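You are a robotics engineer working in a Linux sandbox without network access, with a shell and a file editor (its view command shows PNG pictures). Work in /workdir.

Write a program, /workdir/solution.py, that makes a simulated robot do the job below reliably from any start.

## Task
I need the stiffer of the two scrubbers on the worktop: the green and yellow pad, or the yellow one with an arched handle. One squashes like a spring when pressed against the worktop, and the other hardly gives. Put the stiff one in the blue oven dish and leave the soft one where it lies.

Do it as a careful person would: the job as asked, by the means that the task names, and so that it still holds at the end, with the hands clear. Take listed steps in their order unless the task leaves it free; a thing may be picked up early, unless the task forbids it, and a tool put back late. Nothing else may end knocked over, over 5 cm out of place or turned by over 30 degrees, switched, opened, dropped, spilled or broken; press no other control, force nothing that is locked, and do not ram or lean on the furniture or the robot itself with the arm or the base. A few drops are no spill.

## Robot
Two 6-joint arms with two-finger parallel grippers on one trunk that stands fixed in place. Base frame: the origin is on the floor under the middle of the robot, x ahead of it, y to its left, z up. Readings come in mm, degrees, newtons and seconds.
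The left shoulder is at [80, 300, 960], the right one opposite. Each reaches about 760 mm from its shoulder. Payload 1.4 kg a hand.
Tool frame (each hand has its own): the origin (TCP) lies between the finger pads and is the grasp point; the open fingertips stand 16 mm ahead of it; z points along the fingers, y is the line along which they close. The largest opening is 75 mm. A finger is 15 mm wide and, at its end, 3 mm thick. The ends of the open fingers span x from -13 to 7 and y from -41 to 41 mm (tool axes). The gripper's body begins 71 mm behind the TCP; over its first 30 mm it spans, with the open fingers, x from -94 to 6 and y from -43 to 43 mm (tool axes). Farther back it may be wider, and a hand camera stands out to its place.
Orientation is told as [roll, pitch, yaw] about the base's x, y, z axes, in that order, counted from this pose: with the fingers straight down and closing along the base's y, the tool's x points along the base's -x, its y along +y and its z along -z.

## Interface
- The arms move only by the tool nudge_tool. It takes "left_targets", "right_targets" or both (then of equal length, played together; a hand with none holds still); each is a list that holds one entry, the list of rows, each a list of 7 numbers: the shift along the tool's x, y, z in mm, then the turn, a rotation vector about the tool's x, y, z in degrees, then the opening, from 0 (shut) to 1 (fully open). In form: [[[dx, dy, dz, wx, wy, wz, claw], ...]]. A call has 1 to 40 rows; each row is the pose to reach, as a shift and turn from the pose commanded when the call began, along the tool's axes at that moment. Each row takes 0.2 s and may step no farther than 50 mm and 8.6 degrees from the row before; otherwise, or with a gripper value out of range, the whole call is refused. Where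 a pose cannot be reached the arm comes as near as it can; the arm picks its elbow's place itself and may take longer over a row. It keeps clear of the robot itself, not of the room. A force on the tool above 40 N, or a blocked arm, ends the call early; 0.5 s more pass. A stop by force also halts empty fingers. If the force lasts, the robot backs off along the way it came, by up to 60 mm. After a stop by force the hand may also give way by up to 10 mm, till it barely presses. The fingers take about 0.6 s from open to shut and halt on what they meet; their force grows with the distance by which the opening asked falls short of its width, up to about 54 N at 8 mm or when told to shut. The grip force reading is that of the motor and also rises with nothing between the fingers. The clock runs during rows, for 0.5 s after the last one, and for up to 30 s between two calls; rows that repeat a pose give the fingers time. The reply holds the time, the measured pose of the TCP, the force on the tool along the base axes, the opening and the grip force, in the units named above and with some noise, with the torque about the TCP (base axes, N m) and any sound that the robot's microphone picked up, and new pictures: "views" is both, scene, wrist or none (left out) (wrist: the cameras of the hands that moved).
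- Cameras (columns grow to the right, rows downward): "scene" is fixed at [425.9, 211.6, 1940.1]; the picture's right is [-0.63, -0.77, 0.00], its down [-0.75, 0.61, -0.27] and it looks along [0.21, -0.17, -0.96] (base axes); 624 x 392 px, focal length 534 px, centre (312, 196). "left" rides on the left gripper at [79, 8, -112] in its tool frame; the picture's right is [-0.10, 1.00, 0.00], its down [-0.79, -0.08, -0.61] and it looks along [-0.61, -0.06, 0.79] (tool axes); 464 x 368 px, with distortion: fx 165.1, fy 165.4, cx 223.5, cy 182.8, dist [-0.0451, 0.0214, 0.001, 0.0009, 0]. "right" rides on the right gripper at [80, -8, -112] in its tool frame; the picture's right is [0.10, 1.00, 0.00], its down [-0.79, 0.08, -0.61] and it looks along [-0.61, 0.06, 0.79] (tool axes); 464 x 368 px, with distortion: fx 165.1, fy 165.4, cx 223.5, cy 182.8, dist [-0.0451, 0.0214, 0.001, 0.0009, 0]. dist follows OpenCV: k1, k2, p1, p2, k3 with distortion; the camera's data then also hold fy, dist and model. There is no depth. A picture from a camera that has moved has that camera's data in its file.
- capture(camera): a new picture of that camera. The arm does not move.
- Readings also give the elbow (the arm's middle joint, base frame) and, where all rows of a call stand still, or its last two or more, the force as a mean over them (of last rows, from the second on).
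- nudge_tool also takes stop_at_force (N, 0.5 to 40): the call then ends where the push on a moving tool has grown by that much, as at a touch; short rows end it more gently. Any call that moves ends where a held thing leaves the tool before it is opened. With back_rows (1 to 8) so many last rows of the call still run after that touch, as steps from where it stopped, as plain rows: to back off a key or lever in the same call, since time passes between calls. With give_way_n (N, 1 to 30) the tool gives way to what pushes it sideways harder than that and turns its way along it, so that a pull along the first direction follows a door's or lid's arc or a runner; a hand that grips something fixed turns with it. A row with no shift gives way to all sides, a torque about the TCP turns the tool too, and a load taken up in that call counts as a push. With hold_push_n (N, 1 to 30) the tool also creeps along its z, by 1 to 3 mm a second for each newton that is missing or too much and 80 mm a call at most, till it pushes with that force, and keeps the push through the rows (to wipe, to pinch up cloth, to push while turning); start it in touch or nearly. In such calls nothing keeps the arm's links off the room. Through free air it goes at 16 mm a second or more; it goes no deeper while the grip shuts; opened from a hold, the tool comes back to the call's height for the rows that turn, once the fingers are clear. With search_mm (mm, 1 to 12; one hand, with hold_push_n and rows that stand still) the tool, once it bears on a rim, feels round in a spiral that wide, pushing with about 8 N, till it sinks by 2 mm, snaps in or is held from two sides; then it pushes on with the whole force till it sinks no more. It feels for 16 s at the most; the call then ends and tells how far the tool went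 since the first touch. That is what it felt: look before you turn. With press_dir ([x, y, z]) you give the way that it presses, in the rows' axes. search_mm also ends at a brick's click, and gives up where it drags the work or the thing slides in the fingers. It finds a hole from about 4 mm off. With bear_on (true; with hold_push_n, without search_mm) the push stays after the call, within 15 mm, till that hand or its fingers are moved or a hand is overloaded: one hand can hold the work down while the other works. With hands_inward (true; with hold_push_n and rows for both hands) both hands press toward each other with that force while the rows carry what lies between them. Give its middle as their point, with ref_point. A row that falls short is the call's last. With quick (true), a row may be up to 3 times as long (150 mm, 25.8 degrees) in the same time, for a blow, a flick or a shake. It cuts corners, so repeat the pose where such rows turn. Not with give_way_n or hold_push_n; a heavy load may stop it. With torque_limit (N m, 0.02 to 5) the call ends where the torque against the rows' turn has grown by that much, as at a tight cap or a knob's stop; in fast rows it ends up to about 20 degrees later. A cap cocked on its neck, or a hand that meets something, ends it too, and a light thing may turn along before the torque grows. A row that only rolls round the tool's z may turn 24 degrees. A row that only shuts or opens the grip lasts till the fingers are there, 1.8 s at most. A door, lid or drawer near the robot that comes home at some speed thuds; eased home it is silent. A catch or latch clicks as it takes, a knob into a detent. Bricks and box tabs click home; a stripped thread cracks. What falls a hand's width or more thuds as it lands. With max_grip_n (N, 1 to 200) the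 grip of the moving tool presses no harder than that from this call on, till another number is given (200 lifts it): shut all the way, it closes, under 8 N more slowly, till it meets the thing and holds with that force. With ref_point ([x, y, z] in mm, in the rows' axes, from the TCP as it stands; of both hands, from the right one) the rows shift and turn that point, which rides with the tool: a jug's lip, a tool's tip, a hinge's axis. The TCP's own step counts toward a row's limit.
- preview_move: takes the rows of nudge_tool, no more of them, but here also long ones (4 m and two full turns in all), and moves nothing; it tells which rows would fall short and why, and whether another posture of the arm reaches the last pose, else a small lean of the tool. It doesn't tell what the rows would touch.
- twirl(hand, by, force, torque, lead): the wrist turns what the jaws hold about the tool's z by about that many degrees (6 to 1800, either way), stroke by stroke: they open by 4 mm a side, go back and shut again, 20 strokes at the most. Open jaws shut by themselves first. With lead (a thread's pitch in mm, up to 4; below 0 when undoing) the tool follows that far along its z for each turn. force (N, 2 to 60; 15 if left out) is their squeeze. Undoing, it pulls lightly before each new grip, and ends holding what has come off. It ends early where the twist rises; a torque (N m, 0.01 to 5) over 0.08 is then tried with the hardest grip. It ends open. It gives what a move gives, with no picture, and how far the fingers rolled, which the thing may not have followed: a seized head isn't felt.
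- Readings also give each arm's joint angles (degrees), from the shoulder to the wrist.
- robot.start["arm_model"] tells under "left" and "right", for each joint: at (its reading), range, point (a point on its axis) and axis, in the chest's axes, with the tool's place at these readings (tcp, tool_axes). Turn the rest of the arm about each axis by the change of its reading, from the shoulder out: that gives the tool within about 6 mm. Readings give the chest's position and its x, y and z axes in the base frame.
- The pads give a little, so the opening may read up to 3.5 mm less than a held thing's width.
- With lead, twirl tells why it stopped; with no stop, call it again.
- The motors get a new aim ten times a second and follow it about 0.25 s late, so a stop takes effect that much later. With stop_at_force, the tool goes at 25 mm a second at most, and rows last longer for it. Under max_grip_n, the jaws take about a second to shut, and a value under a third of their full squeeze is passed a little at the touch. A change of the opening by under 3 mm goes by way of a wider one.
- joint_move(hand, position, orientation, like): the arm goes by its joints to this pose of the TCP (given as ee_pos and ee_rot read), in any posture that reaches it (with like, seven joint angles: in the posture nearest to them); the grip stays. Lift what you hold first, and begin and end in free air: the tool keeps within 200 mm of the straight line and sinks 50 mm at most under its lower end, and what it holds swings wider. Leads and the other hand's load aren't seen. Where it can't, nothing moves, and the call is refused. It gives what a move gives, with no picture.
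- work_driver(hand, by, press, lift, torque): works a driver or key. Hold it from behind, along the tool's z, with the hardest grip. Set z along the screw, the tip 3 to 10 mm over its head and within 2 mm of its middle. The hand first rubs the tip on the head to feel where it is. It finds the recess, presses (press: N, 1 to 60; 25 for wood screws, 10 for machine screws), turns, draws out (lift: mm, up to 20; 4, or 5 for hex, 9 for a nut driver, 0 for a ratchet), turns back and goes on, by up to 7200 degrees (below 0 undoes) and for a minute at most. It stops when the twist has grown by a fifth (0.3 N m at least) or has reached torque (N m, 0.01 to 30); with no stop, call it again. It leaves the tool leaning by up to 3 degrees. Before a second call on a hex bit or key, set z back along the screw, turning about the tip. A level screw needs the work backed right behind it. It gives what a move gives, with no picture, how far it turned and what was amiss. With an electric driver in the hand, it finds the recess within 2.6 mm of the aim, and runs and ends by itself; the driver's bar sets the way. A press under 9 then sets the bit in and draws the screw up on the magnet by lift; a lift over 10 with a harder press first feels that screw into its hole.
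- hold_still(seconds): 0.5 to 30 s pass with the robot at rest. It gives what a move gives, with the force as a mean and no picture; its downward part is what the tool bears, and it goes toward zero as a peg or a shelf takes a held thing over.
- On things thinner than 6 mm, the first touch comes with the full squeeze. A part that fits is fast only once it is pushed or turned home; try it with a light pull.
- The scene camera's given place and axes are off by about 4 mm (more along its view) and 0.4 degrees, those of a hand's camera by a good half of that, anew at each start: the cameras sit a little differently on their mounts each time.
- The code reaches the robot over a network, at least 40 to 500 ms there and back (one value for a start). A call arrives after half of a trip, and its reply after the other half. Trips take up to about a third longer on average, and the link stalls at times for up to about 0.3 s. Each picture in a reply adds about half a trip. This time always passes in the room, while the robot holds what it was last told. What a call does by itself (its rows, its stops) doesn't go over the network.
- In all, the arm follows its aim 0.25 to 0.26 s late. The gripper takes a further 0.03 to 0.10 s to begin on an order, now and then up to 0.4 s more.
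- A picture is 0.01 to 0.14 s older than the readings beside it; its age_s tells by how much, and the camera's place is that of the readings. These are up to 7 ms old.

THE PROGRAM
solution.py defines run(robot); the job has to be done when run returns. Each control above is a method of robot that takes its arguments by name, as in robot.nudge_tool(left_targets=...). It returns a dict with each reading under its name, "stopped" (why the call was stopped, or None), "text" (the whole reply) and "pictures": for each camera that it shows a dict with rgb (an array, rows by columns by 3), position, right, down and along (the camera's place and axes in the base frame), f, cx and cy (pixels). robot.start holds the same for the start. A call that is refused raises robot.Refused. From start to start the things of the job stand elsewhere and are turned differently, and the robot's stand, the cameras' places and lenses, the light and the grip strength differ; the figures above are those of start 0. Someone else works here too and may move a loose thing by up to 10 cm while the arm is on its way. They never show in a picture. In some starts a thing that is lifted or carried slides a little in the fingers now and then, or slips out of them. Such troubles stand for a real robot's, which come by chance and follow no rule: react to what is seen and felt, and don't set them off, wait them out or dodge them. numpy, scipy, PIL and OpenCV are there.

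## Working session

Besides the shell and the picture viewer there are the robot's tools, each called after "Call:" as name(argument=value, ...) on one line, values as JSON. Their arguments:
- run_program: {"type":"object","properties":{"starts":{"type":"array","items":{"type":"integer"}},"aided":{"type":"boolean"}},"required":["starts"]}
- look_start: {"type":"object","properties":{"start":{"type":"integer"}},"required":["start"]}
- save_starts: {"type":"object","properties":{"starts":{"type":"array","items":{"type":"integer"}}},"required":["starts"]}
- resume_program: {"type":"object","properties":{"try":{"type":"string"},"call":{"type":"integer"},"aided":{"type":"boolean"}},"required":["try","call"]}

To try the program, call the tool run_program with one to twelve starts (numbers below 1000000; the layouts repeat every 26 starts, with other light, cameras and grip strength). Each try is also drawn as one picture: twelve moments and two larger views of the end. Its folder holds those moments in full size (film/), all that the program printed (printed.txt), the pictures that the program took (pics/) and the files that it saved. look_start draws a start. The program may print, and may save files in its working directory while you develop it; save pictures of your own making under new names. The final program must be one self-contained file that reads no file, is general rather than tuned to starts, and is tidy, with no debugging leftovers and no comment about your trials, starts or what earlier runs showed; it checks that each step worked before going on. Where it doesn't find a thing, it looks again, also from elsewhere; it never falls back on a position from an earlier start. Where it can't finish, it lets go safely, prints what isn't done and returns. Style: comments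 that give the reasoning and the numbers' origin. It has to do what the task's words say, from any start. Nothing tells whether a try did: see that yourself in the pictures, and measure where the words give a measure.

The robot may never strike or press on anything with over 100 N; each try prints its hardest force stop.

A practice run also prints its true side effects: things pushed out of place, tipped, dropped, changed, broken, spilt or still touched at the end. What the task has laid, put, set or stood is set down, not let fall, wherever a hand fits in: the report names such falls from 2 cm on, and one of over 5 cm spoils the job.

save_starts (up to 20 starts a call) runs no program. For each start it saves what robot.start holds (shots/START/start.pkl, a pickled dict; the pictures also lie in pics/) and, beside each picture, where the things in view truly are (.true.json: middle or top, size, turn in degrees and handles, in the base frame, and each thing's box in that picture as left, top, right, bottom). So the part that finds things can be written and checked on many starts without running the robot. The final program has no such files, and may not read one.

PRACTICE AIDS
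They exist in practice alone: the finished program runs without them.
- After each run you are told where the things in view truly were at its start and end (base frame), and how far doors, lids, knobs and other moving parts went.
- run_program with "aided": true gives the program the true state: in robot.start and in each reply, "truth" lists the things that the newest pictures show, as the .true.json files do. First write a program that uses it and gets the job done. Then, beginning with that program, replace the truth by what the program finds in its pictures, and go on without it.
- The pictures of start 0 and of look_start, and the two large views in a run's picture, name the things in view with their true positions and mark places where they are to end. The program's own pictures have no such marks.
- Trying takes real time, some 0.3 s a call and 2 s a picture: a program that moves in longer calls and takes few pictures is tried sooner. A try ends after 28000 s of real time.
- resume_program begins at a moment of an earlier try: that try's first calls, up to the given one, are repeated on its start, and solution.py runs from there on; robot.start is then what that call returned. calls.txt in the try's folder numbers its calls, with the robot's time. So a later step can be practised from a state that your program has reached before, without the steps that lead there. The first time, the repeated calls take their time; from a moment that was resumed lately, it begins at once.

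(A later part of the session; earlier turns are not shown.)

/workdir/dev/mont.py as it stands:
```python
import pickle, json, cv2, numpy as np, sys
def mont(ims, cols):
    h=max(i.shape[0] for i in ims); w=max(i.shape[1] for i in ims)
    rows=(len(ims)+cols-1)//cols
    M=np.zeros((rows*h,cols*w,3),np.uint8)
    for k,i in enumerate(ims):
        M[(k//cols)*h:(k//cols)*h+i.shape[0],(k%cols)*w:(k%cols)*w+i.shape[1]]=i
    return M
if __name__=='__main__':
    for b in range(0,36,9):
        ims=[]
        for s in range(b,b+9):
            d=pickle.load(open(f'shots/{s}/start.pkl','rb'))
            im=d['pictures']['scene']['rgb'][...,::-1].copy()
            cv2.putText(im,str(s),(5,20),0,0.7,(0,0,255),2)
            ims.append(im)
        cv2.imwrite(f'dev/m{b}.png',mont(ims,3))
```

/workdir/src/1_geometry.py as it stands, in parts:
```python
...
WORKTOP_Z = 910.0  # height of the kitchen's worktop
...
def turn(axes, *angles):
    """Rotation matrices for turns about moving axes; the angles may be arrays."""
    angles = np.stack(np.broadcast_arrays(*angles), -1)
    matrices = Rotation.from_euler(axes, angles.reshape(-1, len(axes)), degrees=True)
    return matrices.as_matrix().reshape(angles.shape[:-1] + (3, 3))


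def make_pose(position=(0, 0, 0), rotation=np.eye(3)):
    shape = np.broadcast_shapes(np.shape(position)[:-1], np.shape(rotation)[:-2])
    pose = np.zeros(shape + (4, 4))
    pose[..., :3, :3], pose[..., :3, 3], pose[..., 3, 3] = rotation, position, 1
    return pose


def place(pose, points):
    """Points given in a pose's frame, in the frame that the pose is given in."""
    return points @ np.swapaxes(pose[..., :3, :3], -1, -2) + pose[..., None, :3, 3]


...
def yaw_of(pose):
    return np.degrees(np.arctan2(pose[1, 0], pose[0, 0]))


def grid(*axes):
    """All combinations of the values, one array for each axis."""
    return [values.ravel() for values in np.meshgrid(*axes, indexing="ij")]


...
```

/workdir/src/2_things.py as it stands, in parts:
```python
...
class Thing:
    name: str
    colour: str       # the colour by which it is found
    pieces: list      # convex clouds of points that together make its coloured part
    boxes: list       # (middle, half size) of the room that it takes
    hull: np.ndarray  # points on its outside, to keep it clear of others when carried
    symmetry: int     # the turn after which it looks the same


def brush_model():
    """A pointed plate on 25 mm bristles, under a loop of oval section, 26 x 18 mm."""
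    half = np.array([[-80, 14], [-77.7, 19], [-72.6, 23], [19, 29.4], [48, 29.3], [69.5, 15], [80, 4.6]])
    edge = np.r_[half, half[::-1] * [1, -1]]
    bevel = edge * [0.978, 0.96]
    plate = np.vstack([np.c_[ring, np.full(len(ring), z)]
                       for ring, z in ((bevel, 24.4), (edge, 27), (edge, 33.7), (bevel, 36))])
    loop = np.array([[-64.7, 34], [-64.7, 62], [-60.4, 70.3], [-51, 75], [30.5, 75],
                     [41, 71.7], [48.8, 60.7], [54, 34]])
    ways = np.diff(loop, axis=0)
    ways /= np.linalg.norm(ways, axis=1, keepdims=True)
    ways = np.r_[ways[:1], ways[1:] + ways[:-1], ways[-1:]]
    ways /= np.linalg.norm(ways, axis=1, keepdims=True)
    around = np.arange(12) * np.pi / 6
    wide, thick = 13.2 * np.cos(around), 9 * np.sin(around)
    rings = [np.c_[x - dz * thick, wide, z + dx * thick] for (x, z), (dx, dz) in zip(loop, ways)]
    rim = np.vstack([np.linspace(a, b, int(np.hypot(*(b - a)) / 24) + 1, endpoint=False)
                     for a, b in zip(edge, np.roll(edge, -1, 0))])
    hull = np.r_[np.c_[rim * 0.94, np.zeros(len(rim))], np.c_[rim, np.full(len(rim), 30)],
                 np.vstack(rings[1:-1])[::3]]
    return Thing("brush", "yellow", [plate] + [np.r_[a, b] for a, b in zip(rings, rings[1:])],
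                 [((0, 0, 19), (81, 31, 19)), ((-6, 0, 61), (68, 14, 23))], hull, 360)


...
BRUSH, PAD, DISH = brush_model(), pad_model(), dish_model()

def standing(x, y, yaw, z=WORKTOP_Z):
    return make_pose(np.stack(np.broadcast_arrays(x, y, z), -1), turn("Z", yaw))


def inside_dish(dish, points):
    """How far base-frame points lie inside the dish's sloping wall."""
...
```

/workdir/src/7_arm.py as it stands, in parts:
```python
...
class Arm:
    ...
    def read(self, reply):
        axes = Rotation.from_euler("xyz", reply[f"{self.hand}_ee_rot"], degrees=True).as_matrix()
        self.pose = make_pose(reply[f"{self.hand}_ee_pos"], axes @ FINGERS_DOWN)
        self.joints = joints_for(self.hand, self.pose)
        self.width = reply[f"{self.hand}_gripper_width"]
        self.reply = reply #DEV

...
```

```bash
cd /workdir && cat src/7_arm.py
```

```text
# ---------------------------------------------------------------- moving

FREE_STEP, NEAR_STEP = 40.0, 12.0  # most mm in a 0.2 s row: in free air, and near things
MOST_ROWS = 40                     # in one call
MOST_LAG = np.array([54.0, 9.0])   # a tool that ends 60 mm or 10 degrees short counts as blocked
FRICTION_LAG = 14.0                # the joints' friction alone holds the tool back by up to this
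STRAIGHTEST = 8.0                  # the elbow's least bend in a command, so that it stays in reach


def within_reach(hand, pose):
    """The pose, tipped about the line of the jaws by as little as its reach asks."""
    tipped = pose @ make_pose(rotation=turn("Y", [0, 1.5, -1.5, 3, -3, 4.5, -4.5, 6, -6]))
    left = np.minimum(slack(joints_for(hand, tipped)), LEAST_SLACK - 1)
    return tipped[left.argmax()]


def within_range(joints):
    short = np.maximum(STRAIGHTEST - joints[..., 2:3], 0)
    return np.clip(joints + short * [0, -0.5, 1, -0.5, 0, 0], JOINT_LOW + 1, JOINT_HIGH - 1)


def upright(pose):
    """A thing's pose put down on the worktop, level."""
    return standing(*pose[:2, 3], yaw_of(pose))


class Arm:
    """One arm: where it is read to be, where it was last told to be, and its error."""

    def __init__(self, robot, hand):
        self.robot, self.hand = robot, hand
        self.read(robot.start)
        self.aim, self.jaws = self.pose, FULL_OPENING
        self.tilt, self.drift = np.eye(4), np.zeros(3)

    def read(self, reply):
        axes = Rotation.from_euler("xyz", reply[f"{self.hand}_ee_rot"], degrees=True).as_matrix()
        self.pose = make_pose(reply[f"{self.hand}_ee_pos"], axes @ FINGERS_DOWN)
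        self.joints = joints_for(self.hand, self.pose)
        self.width = reply[f"{self.hand}_gripper_width"]
        self.reply = reply #DEV

    def calibrate(self, seen, known):
        """Learn the readings' error from a thing that the hand sees where the room's map does not.

        Tilt and height ride with the tool. The rest is mostly the scene camera's, and stays put.
        """
        level = make_pose(np.r_[seen[:2, 3], known[2, 3]],
                          turn("Z", yaw_of(seen) - yaw_of(known)) @ known[:3, :3])
        self.tilt = np.linalg.inv(self.pose) @ level @ np.linalg.inv(seen) @ self.pose
        self.drift = (known - level)[:3, 3]

    def true_pose(self):
        return shifted(self.pose @ self.tilt, self.drift)

    def reading_for(self, pose):
        return within_reach(self.hand, shifted(pose, -self.drift) @ np.linalg.inv(self.tilt))

    def send(self, poses):
        """Play one row for each pose; a call that ends early is a setback."""
        rows = [[*map(float, np.r_[difference(self.aim, pose)]), self.jaws / FULL_OPENING]
                for pose in poses]
        reply = self.robot.nudge_tool(**{f"{self.hand}_targets": [rows]})
        self.read(reply)
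        self.aim = poses[-1]
        LOG.append(('send', self.hand, self.aim, self.jaws, reply)) #DEV
        trouble = reply["stopped"] or next((key for key in reply if "out of reach" in key), None)
        if trouble:
            self.aim = self.pose  # the robot now holds the pose at which it ended
            raise Setback(f"the {self.hand} arm {trouble}")

    def follow(self, poses, step=NEAR_STEP, dwell=1):
        """Go through the poses, easing in and out so that the soft arm does not swing."""
        path = np.array([self.aim, *poses])
        lengths = np.array([apart(a, b) for a, b in zip(path, path[1:])]) / [step, 7.0]
        ends = np.r_[0, np.cumsum(lengths.sum(1) + 1e-9)]
        count = int(1.5 * ends[-1]) + 1  # the easing's top speed is 1.5 times its mean
        time = np.r_[np.arange(1, count + 1) / count, np.ones(dwell)]
        along = np.interp(ends[-1] * time ** 2 * (3 - 2 * time), ends, np.arange(len(ends)))
        legs = np.minimum(along.astype(int), len(path) - 2)
        rows = np.array([between(path[leg], path[leg + 1], at - leg) for leg, at in zip(legs, along)])
        rows = pose_for(self.hand, within_range(joints_for(self.hand, rows)))
        for first in range(0, len(rows), MOST_ROWS):
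            self.send(rows[first:first + MOST_ROWS])

    def bend_to(self, joints, step=NEAR_STEP, dwell=1):
        """Aim the joints evenly at the given angles."""
        joints = np.linspace(joints_for(self.hand, self.aim), within_range(joints), 5)
        self.follow(pose_for(self.hand, joints[1:]), step, dwell)

    def leading(self, goal):
        """Joint angles that lie beyond a goal by what friction and load now hold them back."""
        return within_range(joints_for(self.hand, goal)) + joints_for(self.hand, self.aim) - self.joints

    def settle(self, goal, tolerance, load=0.0):
        """Correct the aim till the tool is at the goal; a load may add so many mm of lag."""
        for _ in range(6):
            distance, angle = apart(self.pose, goal)
            if distance < tolerance and angle < tolerance:
                return
            if self.lag() > 2 * FRICTION_LAG + load:
                raise Setback(f"something is in the {self.hand} hand's way")
            self.bend_to(self.leading(goal))

    def lag(self):
        return apart(self.pose, self.aim)[0]

    def set_jaws(self, opening):
        if opening != self.jaws:
            self.jaws = opening
            self.send([self.aim] * 4)  # they take 0.6 s, and may start 0.4 s late

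    def push(self, joints, share):
        """Bear straight down on what holds the tool at these angles; gives the force.

        The share is that of the hardest push which the arm does not take for being
        blocked. Aiming straight below would also shove outward, as the joints give unevenly.
        """
        newton = joint_give(self.hand, joints, -UP)
        lag = np.array(apart(pose_for(self.hand, joints), pose_for(self.hand, joints + newton)))
        self.bend_to(joints + newton * share * (MOST_LAG / lag).min(), 2 * NEAR_STEP, dwell=3)
        return self.lag() / lag[0]

    def view(self):
        picture = self.robot.capture(camera=self.hand)["pictures"][self.hand]
        LOG.append(('view', self.hand, self.pose, self.width, picture)) #DEV
        return View(picture, hand_balls(self.pose, self.width))
```

```bash
cd /workdir && cat src/8_job.py src/9_dev.py
```

```text
# ---------------------------------------------------------------- the job

# Over the floor in front of the worktop, where the arms hide nothing from the scene camera;
# and higher, turned inward, for a look from elsewhere.
PARKED = {hand: make_pose([300, 340 * side, 1060], leaning(0, 25))
          for hand, side in zip(HANDS, (1, -1))}
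LOOKOUT = {hand: make_pose([340, 200 * side, 1120], leaning(-20 * side, 25))
           for hand, side in zip(HANDS, (1, -1))}
LIGHT_PUSH = 0.4   # share of the firm push that takes up the play and the joints' friction
SOFT_GIVE = 1.0    # mm a newton; arm and grip alone give up to 0.7, a sponge 1.5 or more
MOVED = 30.0       # the scene camera and the hand disagree by less than this about a place
MOST_ROLL = 9.0    # a thing that the jaws have tipped farther is let stand again
MOST_ROUNDS = 12   # each begins with a fresh look; two are needed where the arms relay


class Job:
    def __init__(self, robot):
        self.robot = robot
        self.arms = {hand: Arm(robot, hand) for hand in HANDS}
        self.room = None
        self.gives = {}     # how far each scrubber sank when pressed
        self.stiff = None   # which of them is the stiffer, once that is known
        self.pad_tries = 0

    # ---- looking

    def scene(self):
        picture = self.robot.capture(camera="scene")["pictures"]["scene"]
        LOG.append(('scene', {h: (a.pose, a.width) for h, a in self.arms.items()}, picture)) #DEV
        return View(picture, np.vstack([arm_balls(hand, arm.pose, arm.width)
                                        for hand, arm in self.arms.items()]))

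    def survey(self):
        """Map the worktop with both arms out of the way."""
        self.park()
        view = self.scene()
        poses = {}
        for thing in (BRUSH, PAD, DISH):
            poses[thing], match = view.search(thing)
            say('survey', thing.name, match, poses[thing]) #DEV
            if match < GOOD_MATCH:
                raise Setback(f"the {thing.name} is not to be seen")
        self.room = Room(view, poses)

    def others_moved(self, thing):
        """Look whether the dish or the other scrubber has been moved, and map it anew if so."""
        view, moved = self.scene(), False
        for other, pose in self.room.without(thing).poses.items():
            found, match = view.fit(other, pose, ON_WORKTOP, pose[:3, 3], 70)
            say('others', other.name, match, *apart(pose, found)) #DEV
            if match > GOOD_MATCH and np.abs(place(found - pose, other.hull)).max() > 10:
                self.room.poses[other], moved = found, True
        return moved

    def sight(self, arm, thing, guess):
        """Where the hand's camera sees a thing, in the frame of that arm's readings."""
        pose, match = arm.view().close_fit(thing, guess, arm.pose[:3, 3])
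        LOG.append(('fit', thing.name, guess, pose, match)) #DEV
        say('sight', thing.name, match, pose, *difference(guess, pose)) #DEV
        top = np.array([[0, 0, thing.hull[:, 2].max()]])
        if match < GOOD_MATCH or np.linalg.norm(place(pose - guess, top)) > MOVED:
            raise Setback(f"the {thing.name} is not where it was")
        return pose

    # ---- empty hands

    def travel(self, arm, goal):
        way, free = free_way(self.room, arm.hand, arm.pose, goal, arm.jaws)
        if not free:
            raise Setback(f"the {arm.hand} arm finds no free way")
        arm.follow(way, FREE_STEP)

    def park(self):
        for hand, arm in self.arms.items():
            if self.room is None:  # the hands start in front of the worktop: back and up is free
                arm.follow([PARKED[hand]], FREE_STEP)
            elif apart(arm.pose, PARKED[hand])[0] > 25:
                arm.follow(free_way(self.room, hand, arm.pose, PARKED[hand], arm.jaws)[0], FREE_STEP)

    def withdraw(self, arm, thing):
        """Let go of a thing that stands, and rise from it in the plane of the jaws."""
        arm.bend_to(arm.joints)  # wound-up joints would make the hand jump as it lets go
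        arm.set_jaws(max(arm.jaws, holds_for(thing).release))
        back = approach(self.room.without(thing), arm.hand, arm.pose, arm.jaws, None)
        arm.follow([stand_offs(arm.hand, arm.pose)[1] if back is None else back])

    # ---- pressing

    def press(self, arm, joints):
        """The give of what holds the tool at about these angles, from a light to a firm push."""
        light = arm.push(joints, LIGHT_PUSH)
        joints, height = arm.joints, arm.pose[2, 3]
        firm = arm.push(joints, 1)
        give = (height - arm.pose[2, 3]) / max(firm - light, 0.5)
        say('press', light, firm, height - arm.pose[2, 3], give) #DEV
        arm.bend_to(joints, 2 * NEAR_STEP)
        return give

    def press_pad(self, hand, touch):
        """Press the pad with shut fingertips, which leaves it where it lies."""
        arm, mapped = self.arms[hand], self.room.poses[PAD]
        back = 45 * (UP - 0.3 * outward(hand, touch))
        arm.set_jaws(0)
        self.travel(arm, shifted(touch, back))
        touch = within_reach(hand, self.sight(arm, PAD, mapped) @ np.linalg.inv(mapped) @ touch)
        try:
            arm.follow([shifted(touch, 0.2 * back), touch])
            self.gives[PAD] = self.press(arm, joints_for(hand, touch))
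            if self.gives[PAD] < SOFT_GIVE:  # sticking joints can hide a give: make sure
                self.gives[PAD] = max(self.gives[PAD], self.press(arm, arm.joints))
            print(f"The pad gives {self.gives[PAD]:.2f} mm a newton.")
        finally:
            arm.follow([shifted(touch, back)])

    def press_brush(self, arm):
        """Press the brush by its handle, and decide which scrubber is the stiffer."""
        gives = []
        while len(gives) < 3 and min(gives, default=np.inf) > SOFT_GIVE / 2:
            gives.append(self.press(arm, arm.joints))  # the first press also beds the grip in
        self.gives[BRUSH] = min(gives)
        self.stiff = BRUSH if min(gives) < self.gives.get(PAD, SOFT_GIVE) else PAD
        print(f"The brush gives {min(gives):.2f} mm a newton: the {self.stiff.name} is the stiffer.")

    # ---- holding

    def held(self, arm, thing, hold):
        """Check that a thing is in the jaws; gives the tool's present pose in its frame."""
        least, most = holds_for(thing).widths
        if not least <= arm.width <= most:
            raise Setback(f"the {thing.name} is not in the jaws")
        return np.linalg.inv(self.sight(arm, thing, arm.pose @ np.linalg.inv(hold))) @ arm.pose

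    def grip(self, arm, thing, pick):
        """Close in on a thing under the hand's camera and shut the jaws; gives the hold."""
        mapped = pose = self.room.poses[thing]
        grip, stand_off = np.linalg.inv(mapped) @ [pick.grip, pick.stand_off]
        for share, tolerance in ((0.5, 6), (1, 3)):
            pose = self.sight(arm, thing, pose)
            arm.calibrate(pose, mapped)
            goal = within_reach(arm.hand, pose @ between(stand_off, grip, share))
            arm.follow([goal])
            arm.settle(goal, tolerance)
        for _ in range(3):
            # Off the middle, one finger would meet the thing first and push it over.
            pose = self.sight(arm, thing, pose)
            arm.settle(within_reach(arm.hand, pose @ grip), 3)
            say('before shut', *difference(pose @ grip, arm.pose)) #DEV
            arm.set_jaws(0)
            hold = self.held(arm, thing, pick.hold)
            tipped = np.degrees(np.arccos(min((arm.pose @ np.linalg.inv(hold))[:3, 2] @ pose[:3, 2], 1)))
            say('shut', arm.width, tipped) #DEV
            if tipped < MOST_ROLL:
                return hold
            arm.set_jaws(FULL_OPENING)
            pose, grip = arm.pose @ np.linalg.inv(pick.hold), pick.hold
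        raise Setback(f"the {thing.name} rolls in the jaws")

    def lower(self, arm, goal):
        """Bring a held thing down till it is borne; gives how far over the goal that is."""
        arm.follow([between(goal, arm.pose, 0.25), goal])
        joints = joints_for(arm.hand, goal)
        for _ in range(4):
            arm.push(joints, 0.6)
            if arm.lag() > 1.5 * FRICTION_LAG:
                break
            joints = arm.joints
        say('lowered', arm.pose[:3, 3] - goal[:3, 3], arm.lag()) #DEV
        return arm.pose[2, 3] - goal[2, 3]

    def carry(self, arm, thing, hold, rests):
        """Take a held thing to the best place for it, and set it down there."""
        for _ in range(4):
            route = rests.best_route(arm.hand, hold, arm.true_pose() @ np.linalg.inv(hold))
            if route is None:
                break
            say('route', route.over_start, route.over_rest, route.rest, route.final) #DEV
            lifted, over = (arm.reading_for(pose @ hold) for pose in (route.over_start, route.over_rest))
            arm.follow([lifted])
            arm.settle(lifted, 7, load=20)
            hold = self.held(arm, thing, hold)
            arm.follow([pose_for(arm.hand, arm.leading(over))], 2 * NEAR_STEP)
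            hold = self.held(arm, thing, hold)
            if self.others_moved(thing):
                rests = Rests(self.room, thing)
            elif self.lower(arm, arm.reading_for(route.rest @ hold)) < 15:
                return
            else:  # it has landed on something, such as the rim
                arm.follow([over])
                hold = self.held(arm, thing, hold)
        raise Setback(f"no way to set the {thing.name} down")

    def fetch(self, thing):
        """Grip a scrubber and, if it is the stiff one, bring it toward the dish."""
        rests = Rests(self.room, thing)
        pick = next(picks(rests), None)
        if pick is None:
            raise Unfinished(f"no hand can get a grip on the {thing.name}")
        say('pick', describe(self.room, thing, pick)) #DEV
        arm = self.arms[pick.hand]
        arm.set_jaws(FULL_OPENING)
        self.travel(arm, pick.stand_off)
        hold = None
        try:
            hold = self.grip(arm, thing, pick)
            if self.stiff is None:
                self.press_brush(arm)
                hold = self.held(arm, thing, hold)
            if self.stiff is thing:
                self.carry(arm, thing, hold, Rests(self.room, thing) if self.others_moved(thing) else rests)
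        except Setback:
            if hold is not None and arm.width > holds_for(thing).widths[0] / 2:  # never let it fall
                self.lower(arm, arm.reading_for(upright(arm.true_pose() @ np.linalg.inv(hold)) @ hold))
            raise
        finally:
            self.room.poses[thing] = upright(arm.true_pose() @ np.linalg.inv(pick.hold))
            self.withdraw(arm, thing)

    # ---- the whole

    def in_dish(self, thing):
        return inside_dish(self.room.poses[DISH], place(self.room.poses[thing], thing.hull)).min() > -10

    def step(self):
        """Take the next step that a fresh look calls for; tells whether the job is done."""
        self.survey()
        if self.stiff is not None and self.in_dish(self.stiff):
            return True
        touches = pad_touches(self.room) if not self.gives and self.pad_tries < 2 else []
        if touches:
            self.pad_tries += 1
            self.press_pad(*touches[0])
        else:
            self.fetch(self.stiff or BRUSH)
        return False

    def do(self):
        for _ in range(MOST_ROUNDS):
            try:
                if self.step():
                    return
            except Setback as setback:
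                print(f"Looking again: {setback}.")
                say('SETBACK', setback) #DEV
        raise Unfinished("too many steps failed")


def run(robot):
    job = Job(robot)
    try:
        job.do()
        print(f"Done: the {job.stiff.name} stands in the dish.")
    except Unfinished as trouble:
        job.park()
        print(f"Not done: the stiffer scrubber is not in the dish, as {trouble}.")
    finally: #DEV
        dump() #DEV
import pickle #DEV
LOG = [] #DEV
def say(*parts): #DEV
    out = [] #DEV
    for p in parts: #DEV
        if isinstance(p, np.ndarray) and p.shape == (4, 4): p = np.r_[p[:3, 3], yaw_of(p)] #DEV
        if isinstance(p, (np.ndarray, list, tuple)): p = '[' + ' '.join(f'{v:.1f}' for v in np.ravel(p)) + ']' #DEV
        out.append(f'{p:.2f}' if isinstance(p, (float, np.floating)) else str(p)) #DEV
    LOG.append(('say', ' '.join(out))) #DEV
def describe(r, thing, p): #DEV
    z = p.hold[:3, 2]; lean = np.degrees(np.arcsin(z[0])); cant = np.degrees(np.arctan2(z[1], -z[2])) #DEV
    tw = (yaw_of(p.start) - yaw_of(r.poses[thing]) + 180) % 360 - 180 #DEV
    return f"{p.hand[0]} c{p.cost:.1f} s{p.hold[0,3]:.0f} t{lean:.0f} b{cant:.0f} w{tw:.0f}" #DEV
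def dump(): #DEV
    pickle.dump(LOG, open('log.pkl', 'wb')) #DEV
    open('say.txt', 'w').write('\n'.join(e[1] for e in LOG if e[0] == 'say') + '\n') #DEV
```

```bash
cd /workdir && cp -r src dev/src_v1 && cp solution.py dev/solution_v1.py && cat dev/lg.py dev/vw.py dev/tp.py dev/tr.py && ls runs runs/011 | head -40 && cat runs/011/*10*/say.txt | cut -c1-170 | head -40
```

```text
import sys,time,pickle,json,glob
sys.path.insert(0,'/workdir/dev')
from mont import mont
exec(''.join(open(f).read() for f in sorted(glob.glob('/workdir/src/[1-9]*.py'))))
np.set_printoptions(precision=1,suppress=True,linewidth=200)
def reading(d,h): return make_pose(d[h+'_ee_pos'],Rotation.from_euler('xyz',d[h+'_ee_rot'],degrees=True).as_matrix()@FINGERS_DOWN)
def load(run): return pickle.load(open(f'/workdir/runs/{run}/log.pkl','rb'))
if __name__=='__main__':
  for e in load(sys.argv[1]):
    if e[0]=='say': print('   #',e[1])
    if e[0]=='send':
        _,h,aim,jaws,r=e; P=reading(r,h)
        print(h[0],r['time_s'],P[:3,3],'lag',P[:3,3]-aim[:3,3],'q',joints_for(h,P)-joints_for(h,aim),'F',r[h+'_ft_force'],'w',r[h+'_gripper_width'],(r['stopped'] or '')[:60],r.get('heard',''))
import sys; sys.path.insert(0,'/workdir/dev')
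from lg import *
ims=[]
for run in sys.argv[1:]:
    run,_,sel=run.partition(':'); L=load(run); out=[]
    for i,e in enumerate(L):
        if e[0] in('view','scene'):
            im=np.ascontiguousarray(np.asarray(e[-1]['rgb'])[...,::-1]); im=cv2.resize(im,(464,368 if e[0]=='view' else 291)); im=np.pad(im,((0,368-len(im)),(0,0),(0,0)))
            nxt=L[i+1][1][:50] if i+1<len(L) and L[i+1][0]=='say' else ''
            cv2.putText(im,f'{run} #{len(out)}',(2,15),0,.5,(0,0,255)); cv2.putText(im,nxt,(2,360),0,.45,(0,255,255)); out.append(im)
    ims+=eval(f'out[{sel or ":"}]')
cv2.imwrite('/workdir/dev/a.png',mont(ims[:16],4))
import sys,time,pickle,json,glob
exec(''.join(open(f).read() for f in sorted(glob.glob('/workdir/src/[1-9]*.py'))))
np.set_printoptions(precision=0,suppress=True,linewidth=200)
rooms=pickle.load(open('/workdir/dev/rooms.pkl','rb'))
def load(s):
    r=Room.__new__(Room); r.__dict__.update(rooms[s]); r.poses={t:rooms[s]['poses'][t.name] for t in(BRUSH,PAD,DISH)}; return r
def chainplan(r):
    out=[]
    for k in range(4):
        rs=Rests(r,BRUSH); p=next(picks(rs),None)
        if p is None: out.append('NONE'); break
        q=rs.best_route(p.hand,p.hold,p.start); d=np.linalg.inv(r.poses[DISH])@q.rest
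        out.append(describe(r,BRUSH,p)+(f">dish{np.r_[d[:2,3],yaw_of(d)]}" if q.final else f">{np.r_[q.rest[:2,3],yaw_of(q.rest)]}"))
        if q.final: break
        r.poses[BRUSH]=q.rest
    return out
if __name__=='__main__':
  for s in map(int,sys.argv[1:]):
    r=load(s); t0=time.time()
    pt=pad_touches(r)
    print(s,'pad',(pt[0][0][0],round(np.degrees(np.arccos(-pt[0][1][2,2])))) if pt else '-',*chainplan(r),f'{time.time()-t0:.0f}s',sep=' | ')
import sys,time,pickle,json,glob
sys.path.insert(0,'/workdir/dev')
from mont import mont
exec(''.join(open(f).read() for f in sorted(glob.glob('/workdir/src/[1-5]*.py'))))
np.set_printoptions(precision=1,suppress=True,linewidth=200)
def reading(d,h): return make_pose(d[h+'_ee_pos'],Rotation.from_euler('xyz',d[h+'_ee_rot'],degrees=True).as_matrix()@FINGERS_DOWN)
ims=[];rooms={}
for s in range(40):
    d=pickle.load(open(f'/workdir/shots/{s}/start.pkl','rb'))
    P=reading(d,'left'); assert np.abs(pose_for('left',joints_for('left',P))-P).max()<1e-6
    v=View(d['pictures']['scene'],np.vstack([arm_balls(h,reading(d,h),75) for h in HANDS]))
    poses={t:v.search(t)[0] for t in(BRUSH,PAD,DISH)}
    r=Room(v,poses); print(s,np.round(r.edge[0]),round(r.edge[1],2),end='; ')
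    rooms[s]=dict(r.__dict__,poses={t.name:p for t,p in poses.items()})
    px=v.pixels(r.cells).astype(np.float32)
    im=cv2.remap(v.rgb[...,::-1].clip(0,255).astype(np.uint8),px[...,0],px[...,1],1)
    im[r.clutter==0,2]=255; im[abs(r.from_edge(r.cells))<2.6]=(0,255,0); im[~r.seen]//=2
    im=cv2.resize(im[::-1,::-1],None,fx=1.3,fy=1.3); cv2.putText(im,str(s),(2,15),0,.5,(0,255,255)); ims.append(im)
cv2.imwrite('/workdir/dev/a.png',mont(ims[:30],5)); pickle.dump(rooms,open('/workdir/dev/rooms.pkl','wb'))
runs:
003_start2
004_start2
005_start21
006_start14
007_start13
007_start2
007_start5
008_start5
009_start13
009_start2
009_start5
010_start0
010_start13
010_start18
010_start21
010_start3
010_start7
011_start1
011_start10
011_start11
011_start12
011_start14
011_start21
011_start25
011_start3
011_start4
011_start6
011_start8
011_start9ls: cannot access 'runs/011': No such file or directory
cat: 'runs/011/*10*/say.txt': No such file or directory
```

```bash
cd /workdir && for s in 10 11; do echo == $s; cut -c1-150 runs/011_start$s/say.txt; done; grep -h "survey" runs/011_*/say.txt | awk '{print $2,$3}' | sort | awk '{a[$1]=a[$1]" "$2} END{for(k in a) print k,a[k]}'
```

```text
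== 10
survey brush 0.97 [591.2 -34.2 910.0 9.4]
survey pad 0.87 [772.8 135.6 910.0 89.8]
survey dish 0.91 [661.7 395.3 910.0 89.6]
sight pad 0.99 [766.6 128.0 922.5 91.1] [-7.6 6.2 12.5] [-1.8 0.7 1.3]
press 1.55 3.51 6.80 3.48
survey brush 0.97 [591.2 -34.1 910.0 9.4]
survey pad 0.86 [772.1 135.5 910.0 89.7]
survey dish 0.91 [661.7 395.3 910.0 89.6]
pick l c1.8 s-24 t45 b-20 w0
sight brush 0.45 [651.9 -111.4 945.4 11.8] [47.3 -86.1 35.4] [-27.1 -3.0 1.8]
SETBACK the brush is not where it was
survey brush 0.98 [660.6 -88.4 910.0 9.3]
survey pad 0.87 [772.2 135.3 910.0 89.7]
survey dish 0.91 [661.6 395.3 910.0 89.6]
pick r c5.0 s-8 t58 b0 w0
sight brush 0.98 [662.8 -79.4 918.7 9.3] [3.6 8.5 8.7] [4.5 -1.2 0.1]
sight brush 0.99 [660.4 -85.0 918.0 9.0] [-3.3 -5.2 -0.2] [0.3 -0.4 -0.3]
sight brush 0.99 [659.6 -87.6 917.6 9.1] [-1.2 -2.4 -0.2] [-0.2 0.7 0.1]
before shut [-0.1 -0.5 0.1] [0.0 -0.4 0.1]
sight brush 0.93 [660.0 -88.0 918.2 9.3] [-0.0 -0.6 0.9] [-0.3 0.0 0.3]
shut 25.20 0.26
press 1.89 4.75 1.70 0.60
press 1.89 4.72 1.90 0.67
press 1.89 4.74 1.70 0.60
sight brush 0.93 [658.9 -87.5 918.1 9.6] [-0.5 0.0 0.0] [-0.0 0.3 0.0]
others pad 0.86 0.18 0.02
others dish 0.91 0.07 0.02
route [659.6 -87.9 939.8 9.5] [640.0 -40.0 940.0 0.0] [640.0 -40.0 910.0 0.0] False
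sight brush 0.93 [656.0 -88.0 944.1 9.6] [0.1 -0.0 -0.2] [-0.1 0.0 -0.1]
sight brush 0.95 [640.8 -38.7 949.9 0.3] [0.0 1.1 -2.4] [0.4 -0.1 0.2]
others pad 0.86 0.47 0.01
others dish 0.91 0.02 0.03
lowered [-1.3 -1.0 -2.0] 29.54
survey brush 0.98 [637.1 -46.5 910.0 -0.2]
survey pad 0.87 [772.2 135.4 910.0 89.6]
survey dish 0.91 [661.7 395.3 910.0 89.6]
pick l c2.1 s-42 t58 b-10 w0
sight brush 0.97 [639.6 -62.0 926.3 1.4] [2.5 -15.5 16.3] [-2.0 -2.3 1.6]
sight brush 0.95 [637.6 -62.0 925.7 1.1] [-2.0 -0.0 -0.6] [0.2 0.4 -0.3]
sight brush 0.93 [637.9 -60.9 924.7 1.9] [0.2 1.1 -1.0] [-0.4 -0.0 0.8]
before shut [-0.9 -1.1 -0.3] [0.4 -0.0 0.6]
sight brush 0.88 [637.3 -62.2 925.1 2.0] [-1.1 -0.5 0.4] [0.7 0.2 0.8]
shut 26.10 0.95
others pad 0.86 0.08 0.47
others dish 0.91 0.03 0.03
route [616.0 -34.7 995.0 2.0] [661.5 375.3 996.0 53.6] [661.5 375.3 916.0 53.6] True
sight brush 0.89 [615.1 -49.9 1013.9 1.9] [0.6 -0.0 -0.1] [0.1 -0.0 -0.0]
sight brush 0.91 [666.7 344.4 1008.4 51.2] [-4.3 -11.7 -3.1] [-7.4 3.9 -1.3]
others pad 0.86 0.87 0.50
others dish 0.90 0.32 0.19
lowered [-2.8 -0.5 -6.4] 22.04
survey brush 0.96 [658.6 363.8 910.0 51.6]
survey pad 0.87 [772.2 135.3 910.0 89.6]
survey dish 0.91 [661.7 395.2 910.0 89.7]
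== 11
survey brush 0.98 [595.4 -240.7 910.0 -174.4]
survey pad 0.91 [763.4 -153.1 910.0 89.8]
survey dish 0.92 [647.8 162.5 910.0 100.6]
sight pad 0.99 [767.9 -154.1 919.9 89.4] [-1.0 -4.5 9.9] [-1.4 -0.0 -0.4]
press 1.24 3.67 8.00 3.29
survey brush 0.98 [595.4 -240.7 910.0 -174.3]
survey pad 0.90 [763.2 -153.0 910.0 90.5]
survey dish 0.92 [647.9 162.5 910.0 100.5]
pick r c5.8 s-8 t-45 b-20 w0
sight brush 0.84 [620.9 -186.7 919.6 -177.4] [-30.7 -51.2 9.6] [-1.9 0.8 -3.1]
SETBACK the brush is not where it was
survey brush 0.98 [613.4 -187.6 910.0 -177.9]
survey pad 0.90 [763.2 -153.0 910.0 90.7]
survey dish 0.92 [647.9 162.5 910.0 100.6]
pick r c5.8 s-8 t-45 b-20 w0
sight brush 0.91 [619.7 -185.4 918.3 -177.2] [-6.4 -2.0 8.3] [-1.4 0.1 0.7]
sight brush 0.91 [619.4 -186.2 918.2 -177.1] [0.4 0.8 -0.0] [0.2 -0.2 0.1]
sight brush 0.95 [620.2 -186.6 916.6 -177.2] [-0.7 0.4 -1.7] [0.4 0.3 -0.1]
before shut [-2.1 0.0 -1.4] [-0.5 0.0 0.1]
sight brush 0.96 [620.3 -186.8 916.5 -177.3] [1.0 0.5 -2.3] [0.4 -0.2 -0.4]
shut 26.20 0.09
press 2.35 5.67 1.90 0.57
press 2.24 5.74 1.40 0.40
sight brush 0.95 [620.6 -188.7 916.8 -177.2] [-0.7 -0.1 -0.0] [0.2 0.3 0.2]
others pad 0.90 0.07 0.68
others dish 0.92 0.16 0.07
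route [614.6 -189.5 938.8 -177.2] [600.0 -100.0 940.0 135.0] [600.0 -100.0 910.0 135.0] False
sight brush 0.95 [615.9 -189.4 941.2 -177.3] [0.2 0.1 -0.4] [-0.5 -0.1 -0.1]
sight brush 0.89 [606.4 -99.8 950.3 136.5] [-1.9 -1.4 2.0] [-0.8 2.6 0.8]
others pad 0.90 0.09 0.35
others dish 0.92 0.15 0.01
lowered [-1.3 0.3 -1.2] 27.63
survey brush 0.98 [593.5 -101.8 910.0 134.8]
survey pad 0.90 [763.2 -153.0 910.0 90.7]
survey dish 0.92 [647.9 162.5 910.0 100.5]
pick l c1.9 s18 t-58 b0 w0
sight brush 0.97 [599.0 -104.6 912.3 134.2] [-5.9 -2.0 2.3] [1.3 0.4 -0.6]
sight brush 0.93 [600.9 -100.2 912.0 134.3] [1.9 -4.4 -0.2] [-0.1 -0.7 0.1]
sight brush 0.82 [603.2 -102.9 910.2 132.9] [-3.6 0.2 -1.8] [-1.1 -0.1 -1.4]
before shut [2.3 -0.9 0.5] [0.2 0.0 0.0]
sight brush 0.79 [601.6 -101.2 912.8 134.2] [1.9 -0.6 2.8] [-0.3 -0.2 1.5]
shut 25.30 0.44
others pad 0.90 0.13 0.65
others dish 0.92 0.06 0.09
route [573.2 -87.7 995.7 134.1] [628.8 199.7 996.0 136.5] [628.8 199.7 916.0 136.5] True
sight brush 0.80 [580.1 -82.9 993.6 133.8] [4.6 -0.9 -4.7] [-0.2 -4.5 -0.5]
SETBACK the left arm stopped in row 16 (left hand): the held thing left the tool; the commanded pose is now the measured one
survey brush 0.71 [603.6 46.8 910.0 134.0]
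survey pad 0.90 [763.2 -153.1 910.0 90.6]
survey dish 0.83 [649.1 163.2 910.0 100.5]
dish  0.74 0.75 0.75 0.81 0.81 0.81 0.83 0.90 0.90 0.90 0.91 0.91 0.91 0.91 0.91 0.91 0.91 0.91 0.91 0.92 0.92 0.92 0.92 0.93 0.93 0.93 0.93 0.93 0.93 0.93 0.94 0.94 0.94 0.94 0.94 0.94 0.94 0.96 0.96 0.96 0.96 0.96 0.97 0.97 0.97
pad  0.77 0.78 0.78 0.79 0.81 0.82 0.83 0.83 0.86 0.87 0.87 0.87 0.87 0.89 0.89 0.90 0.90 0.90 0.90 0.90 0.90 0.91 0.92 0.93 0.93 0.93 0.93 0.93 0.94 0.94 0.94 0.94 0.94 0.95 0.95 0.96 0.96 0.96 0.96 0.97 0.97 0.97 0.99 0.99 0.99
brush  0.71 0.92 0.95 0.95 0.96 0.97 0.97 0.97 0.97 0.97 0.97 0.97 0.97 0.97 0.97 0.97 0.97 0.97 0.98 0.98 0.98 0.98 0.98 0.98 0.98 0.98 0.98 0.98 0.98 0.98 0.98 0.98 0.98 0.98 0.98 0.98 0.98 0.99 0.99 0.99 0.99 0.99 0.99 0.99 0.99
```

```bash
cd /workdir && python3 - <<'E'
import re
def sub(f,a,b,n=1):
    s=open(f).read(); assert s.count(a)>=1,(f,a); 
    if n==1: assert s.count(a)==1,(f,a,s.count(a))
    open(f,'w').write(s.replace(a,b))
f='src/1_geometry.py'
sub(f,'''def grid(*axes):''','''def tilt_between(a, b):
    """The angle by which a thing is tipped from one pose to another, whatever its heading."""
    return np.degrees(np.arccos(np.clip(a[..., 2, :3] @ b[2, :3], -1, 1)))


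def grid(*axes):''')
f='src/2_things.py'
sub(f,'''    symmetry: int     # the turn after which it looks the same

''','''    symmetry: int     # the turn after which it looks the same
    rolls: tuple = (0,)  # turns about its length at which it can rest on a level top

    def posture(self, pose):
        """The way of resting that is nearest to a pose, as a pose over the spot on which it rests."""
        rotation = min(turn("X", self.rolls), key=lambda rolled: tilt_between(rolled, pose))
        points = self.hull @ rotation.T
        return make_pose([0, -points[:, 1].mean(), -points[:, 2].min()], rotation)

    def put_down(self, pose, z=WORKTOP_Z):
        """The pose in which it rests when brought straight down on a level top."""
        posture = self.posture(pose)
        spot = pose @ np.linalg.inv(posture)
        return standing(*spot[:2, 3], yaw_of(spot), z) @ posture

    def lowest(self, pose):
        return place(pose, self.hull)[:, 2].min()

''')
sub(f,'''def standing(x, y, yaw, z=WORKTOP_Z):
    return make_pose(np.stack(np.broadcast_arrays(x, y, z), -1), turn("Z", yaw))


''','')
sub('src/1_geometry.py','''def place(pose, points):''','''def standing(x, y, yaw, z=WORKTOP_Z):
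    return make_pose(np.stack(np.broadcast_arrays(x, y, z), -1), turn("Z", yaw))


def place(pose, points):''')
sub(f,'''    return Thing("brush", "yellow", [plate] + [np.r_[a, b] for a, b in zip(rings, rings[1:])],
                 [((0, 0, 19), (81, 31, 19)), ((-6, 0, 61), (68, 14, 23))], hull, 360)''',
'''    # Fallen over, it lies on the plate's edge and the narrower handle: 19 degrees past its side.
    return Thing("brush", "yellow", [plate] + [np.r_[a, b] for a, b in zip(rings, rings[1:])],
                 [((0, 0, 19), (81, 31, 19)), ((-6, 0, 61), (68, 14, 23))], hull, 360, (0, 109, -109))''')
E
cat > /tmp/t.py <<'E'
import sys; sys.path.insert(0,'/workdir/dev')
from lg import *
for r in (0,109,-109):
    p=BRUSH.posture(make_pose(rotation=turn("X",r))); print(r,p[:3,3],place(p,np.array([[0,0,75],[0,29*np.sign(r),33]])))
print(PAD.posture(np.eye(4)))
print(BRUSH.hull[:,1].mean())
E
python3 /tmp/t.py
```

```text
0 [ 0.  0. -0.] [[ 0.  0. 75.]
 [ 0.  0. 33.]]
109 [ 0.  30.8 37.6] [[  0.  -40.1  13.1]
 [  0.   -9.9  54.2]]
-109 [  0.  -30.8  37.6] [[ 0.  40.1 13.1]
 [ 0.   9.9 54.2]]
[[ 1.  0.  0.  0.]
 [ 0.  1.  0.  0.]
 [ 0.  0.  1. -0.]
 [ 0.  0.  0.  1.]]
-1.7679650944207112e-16
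```

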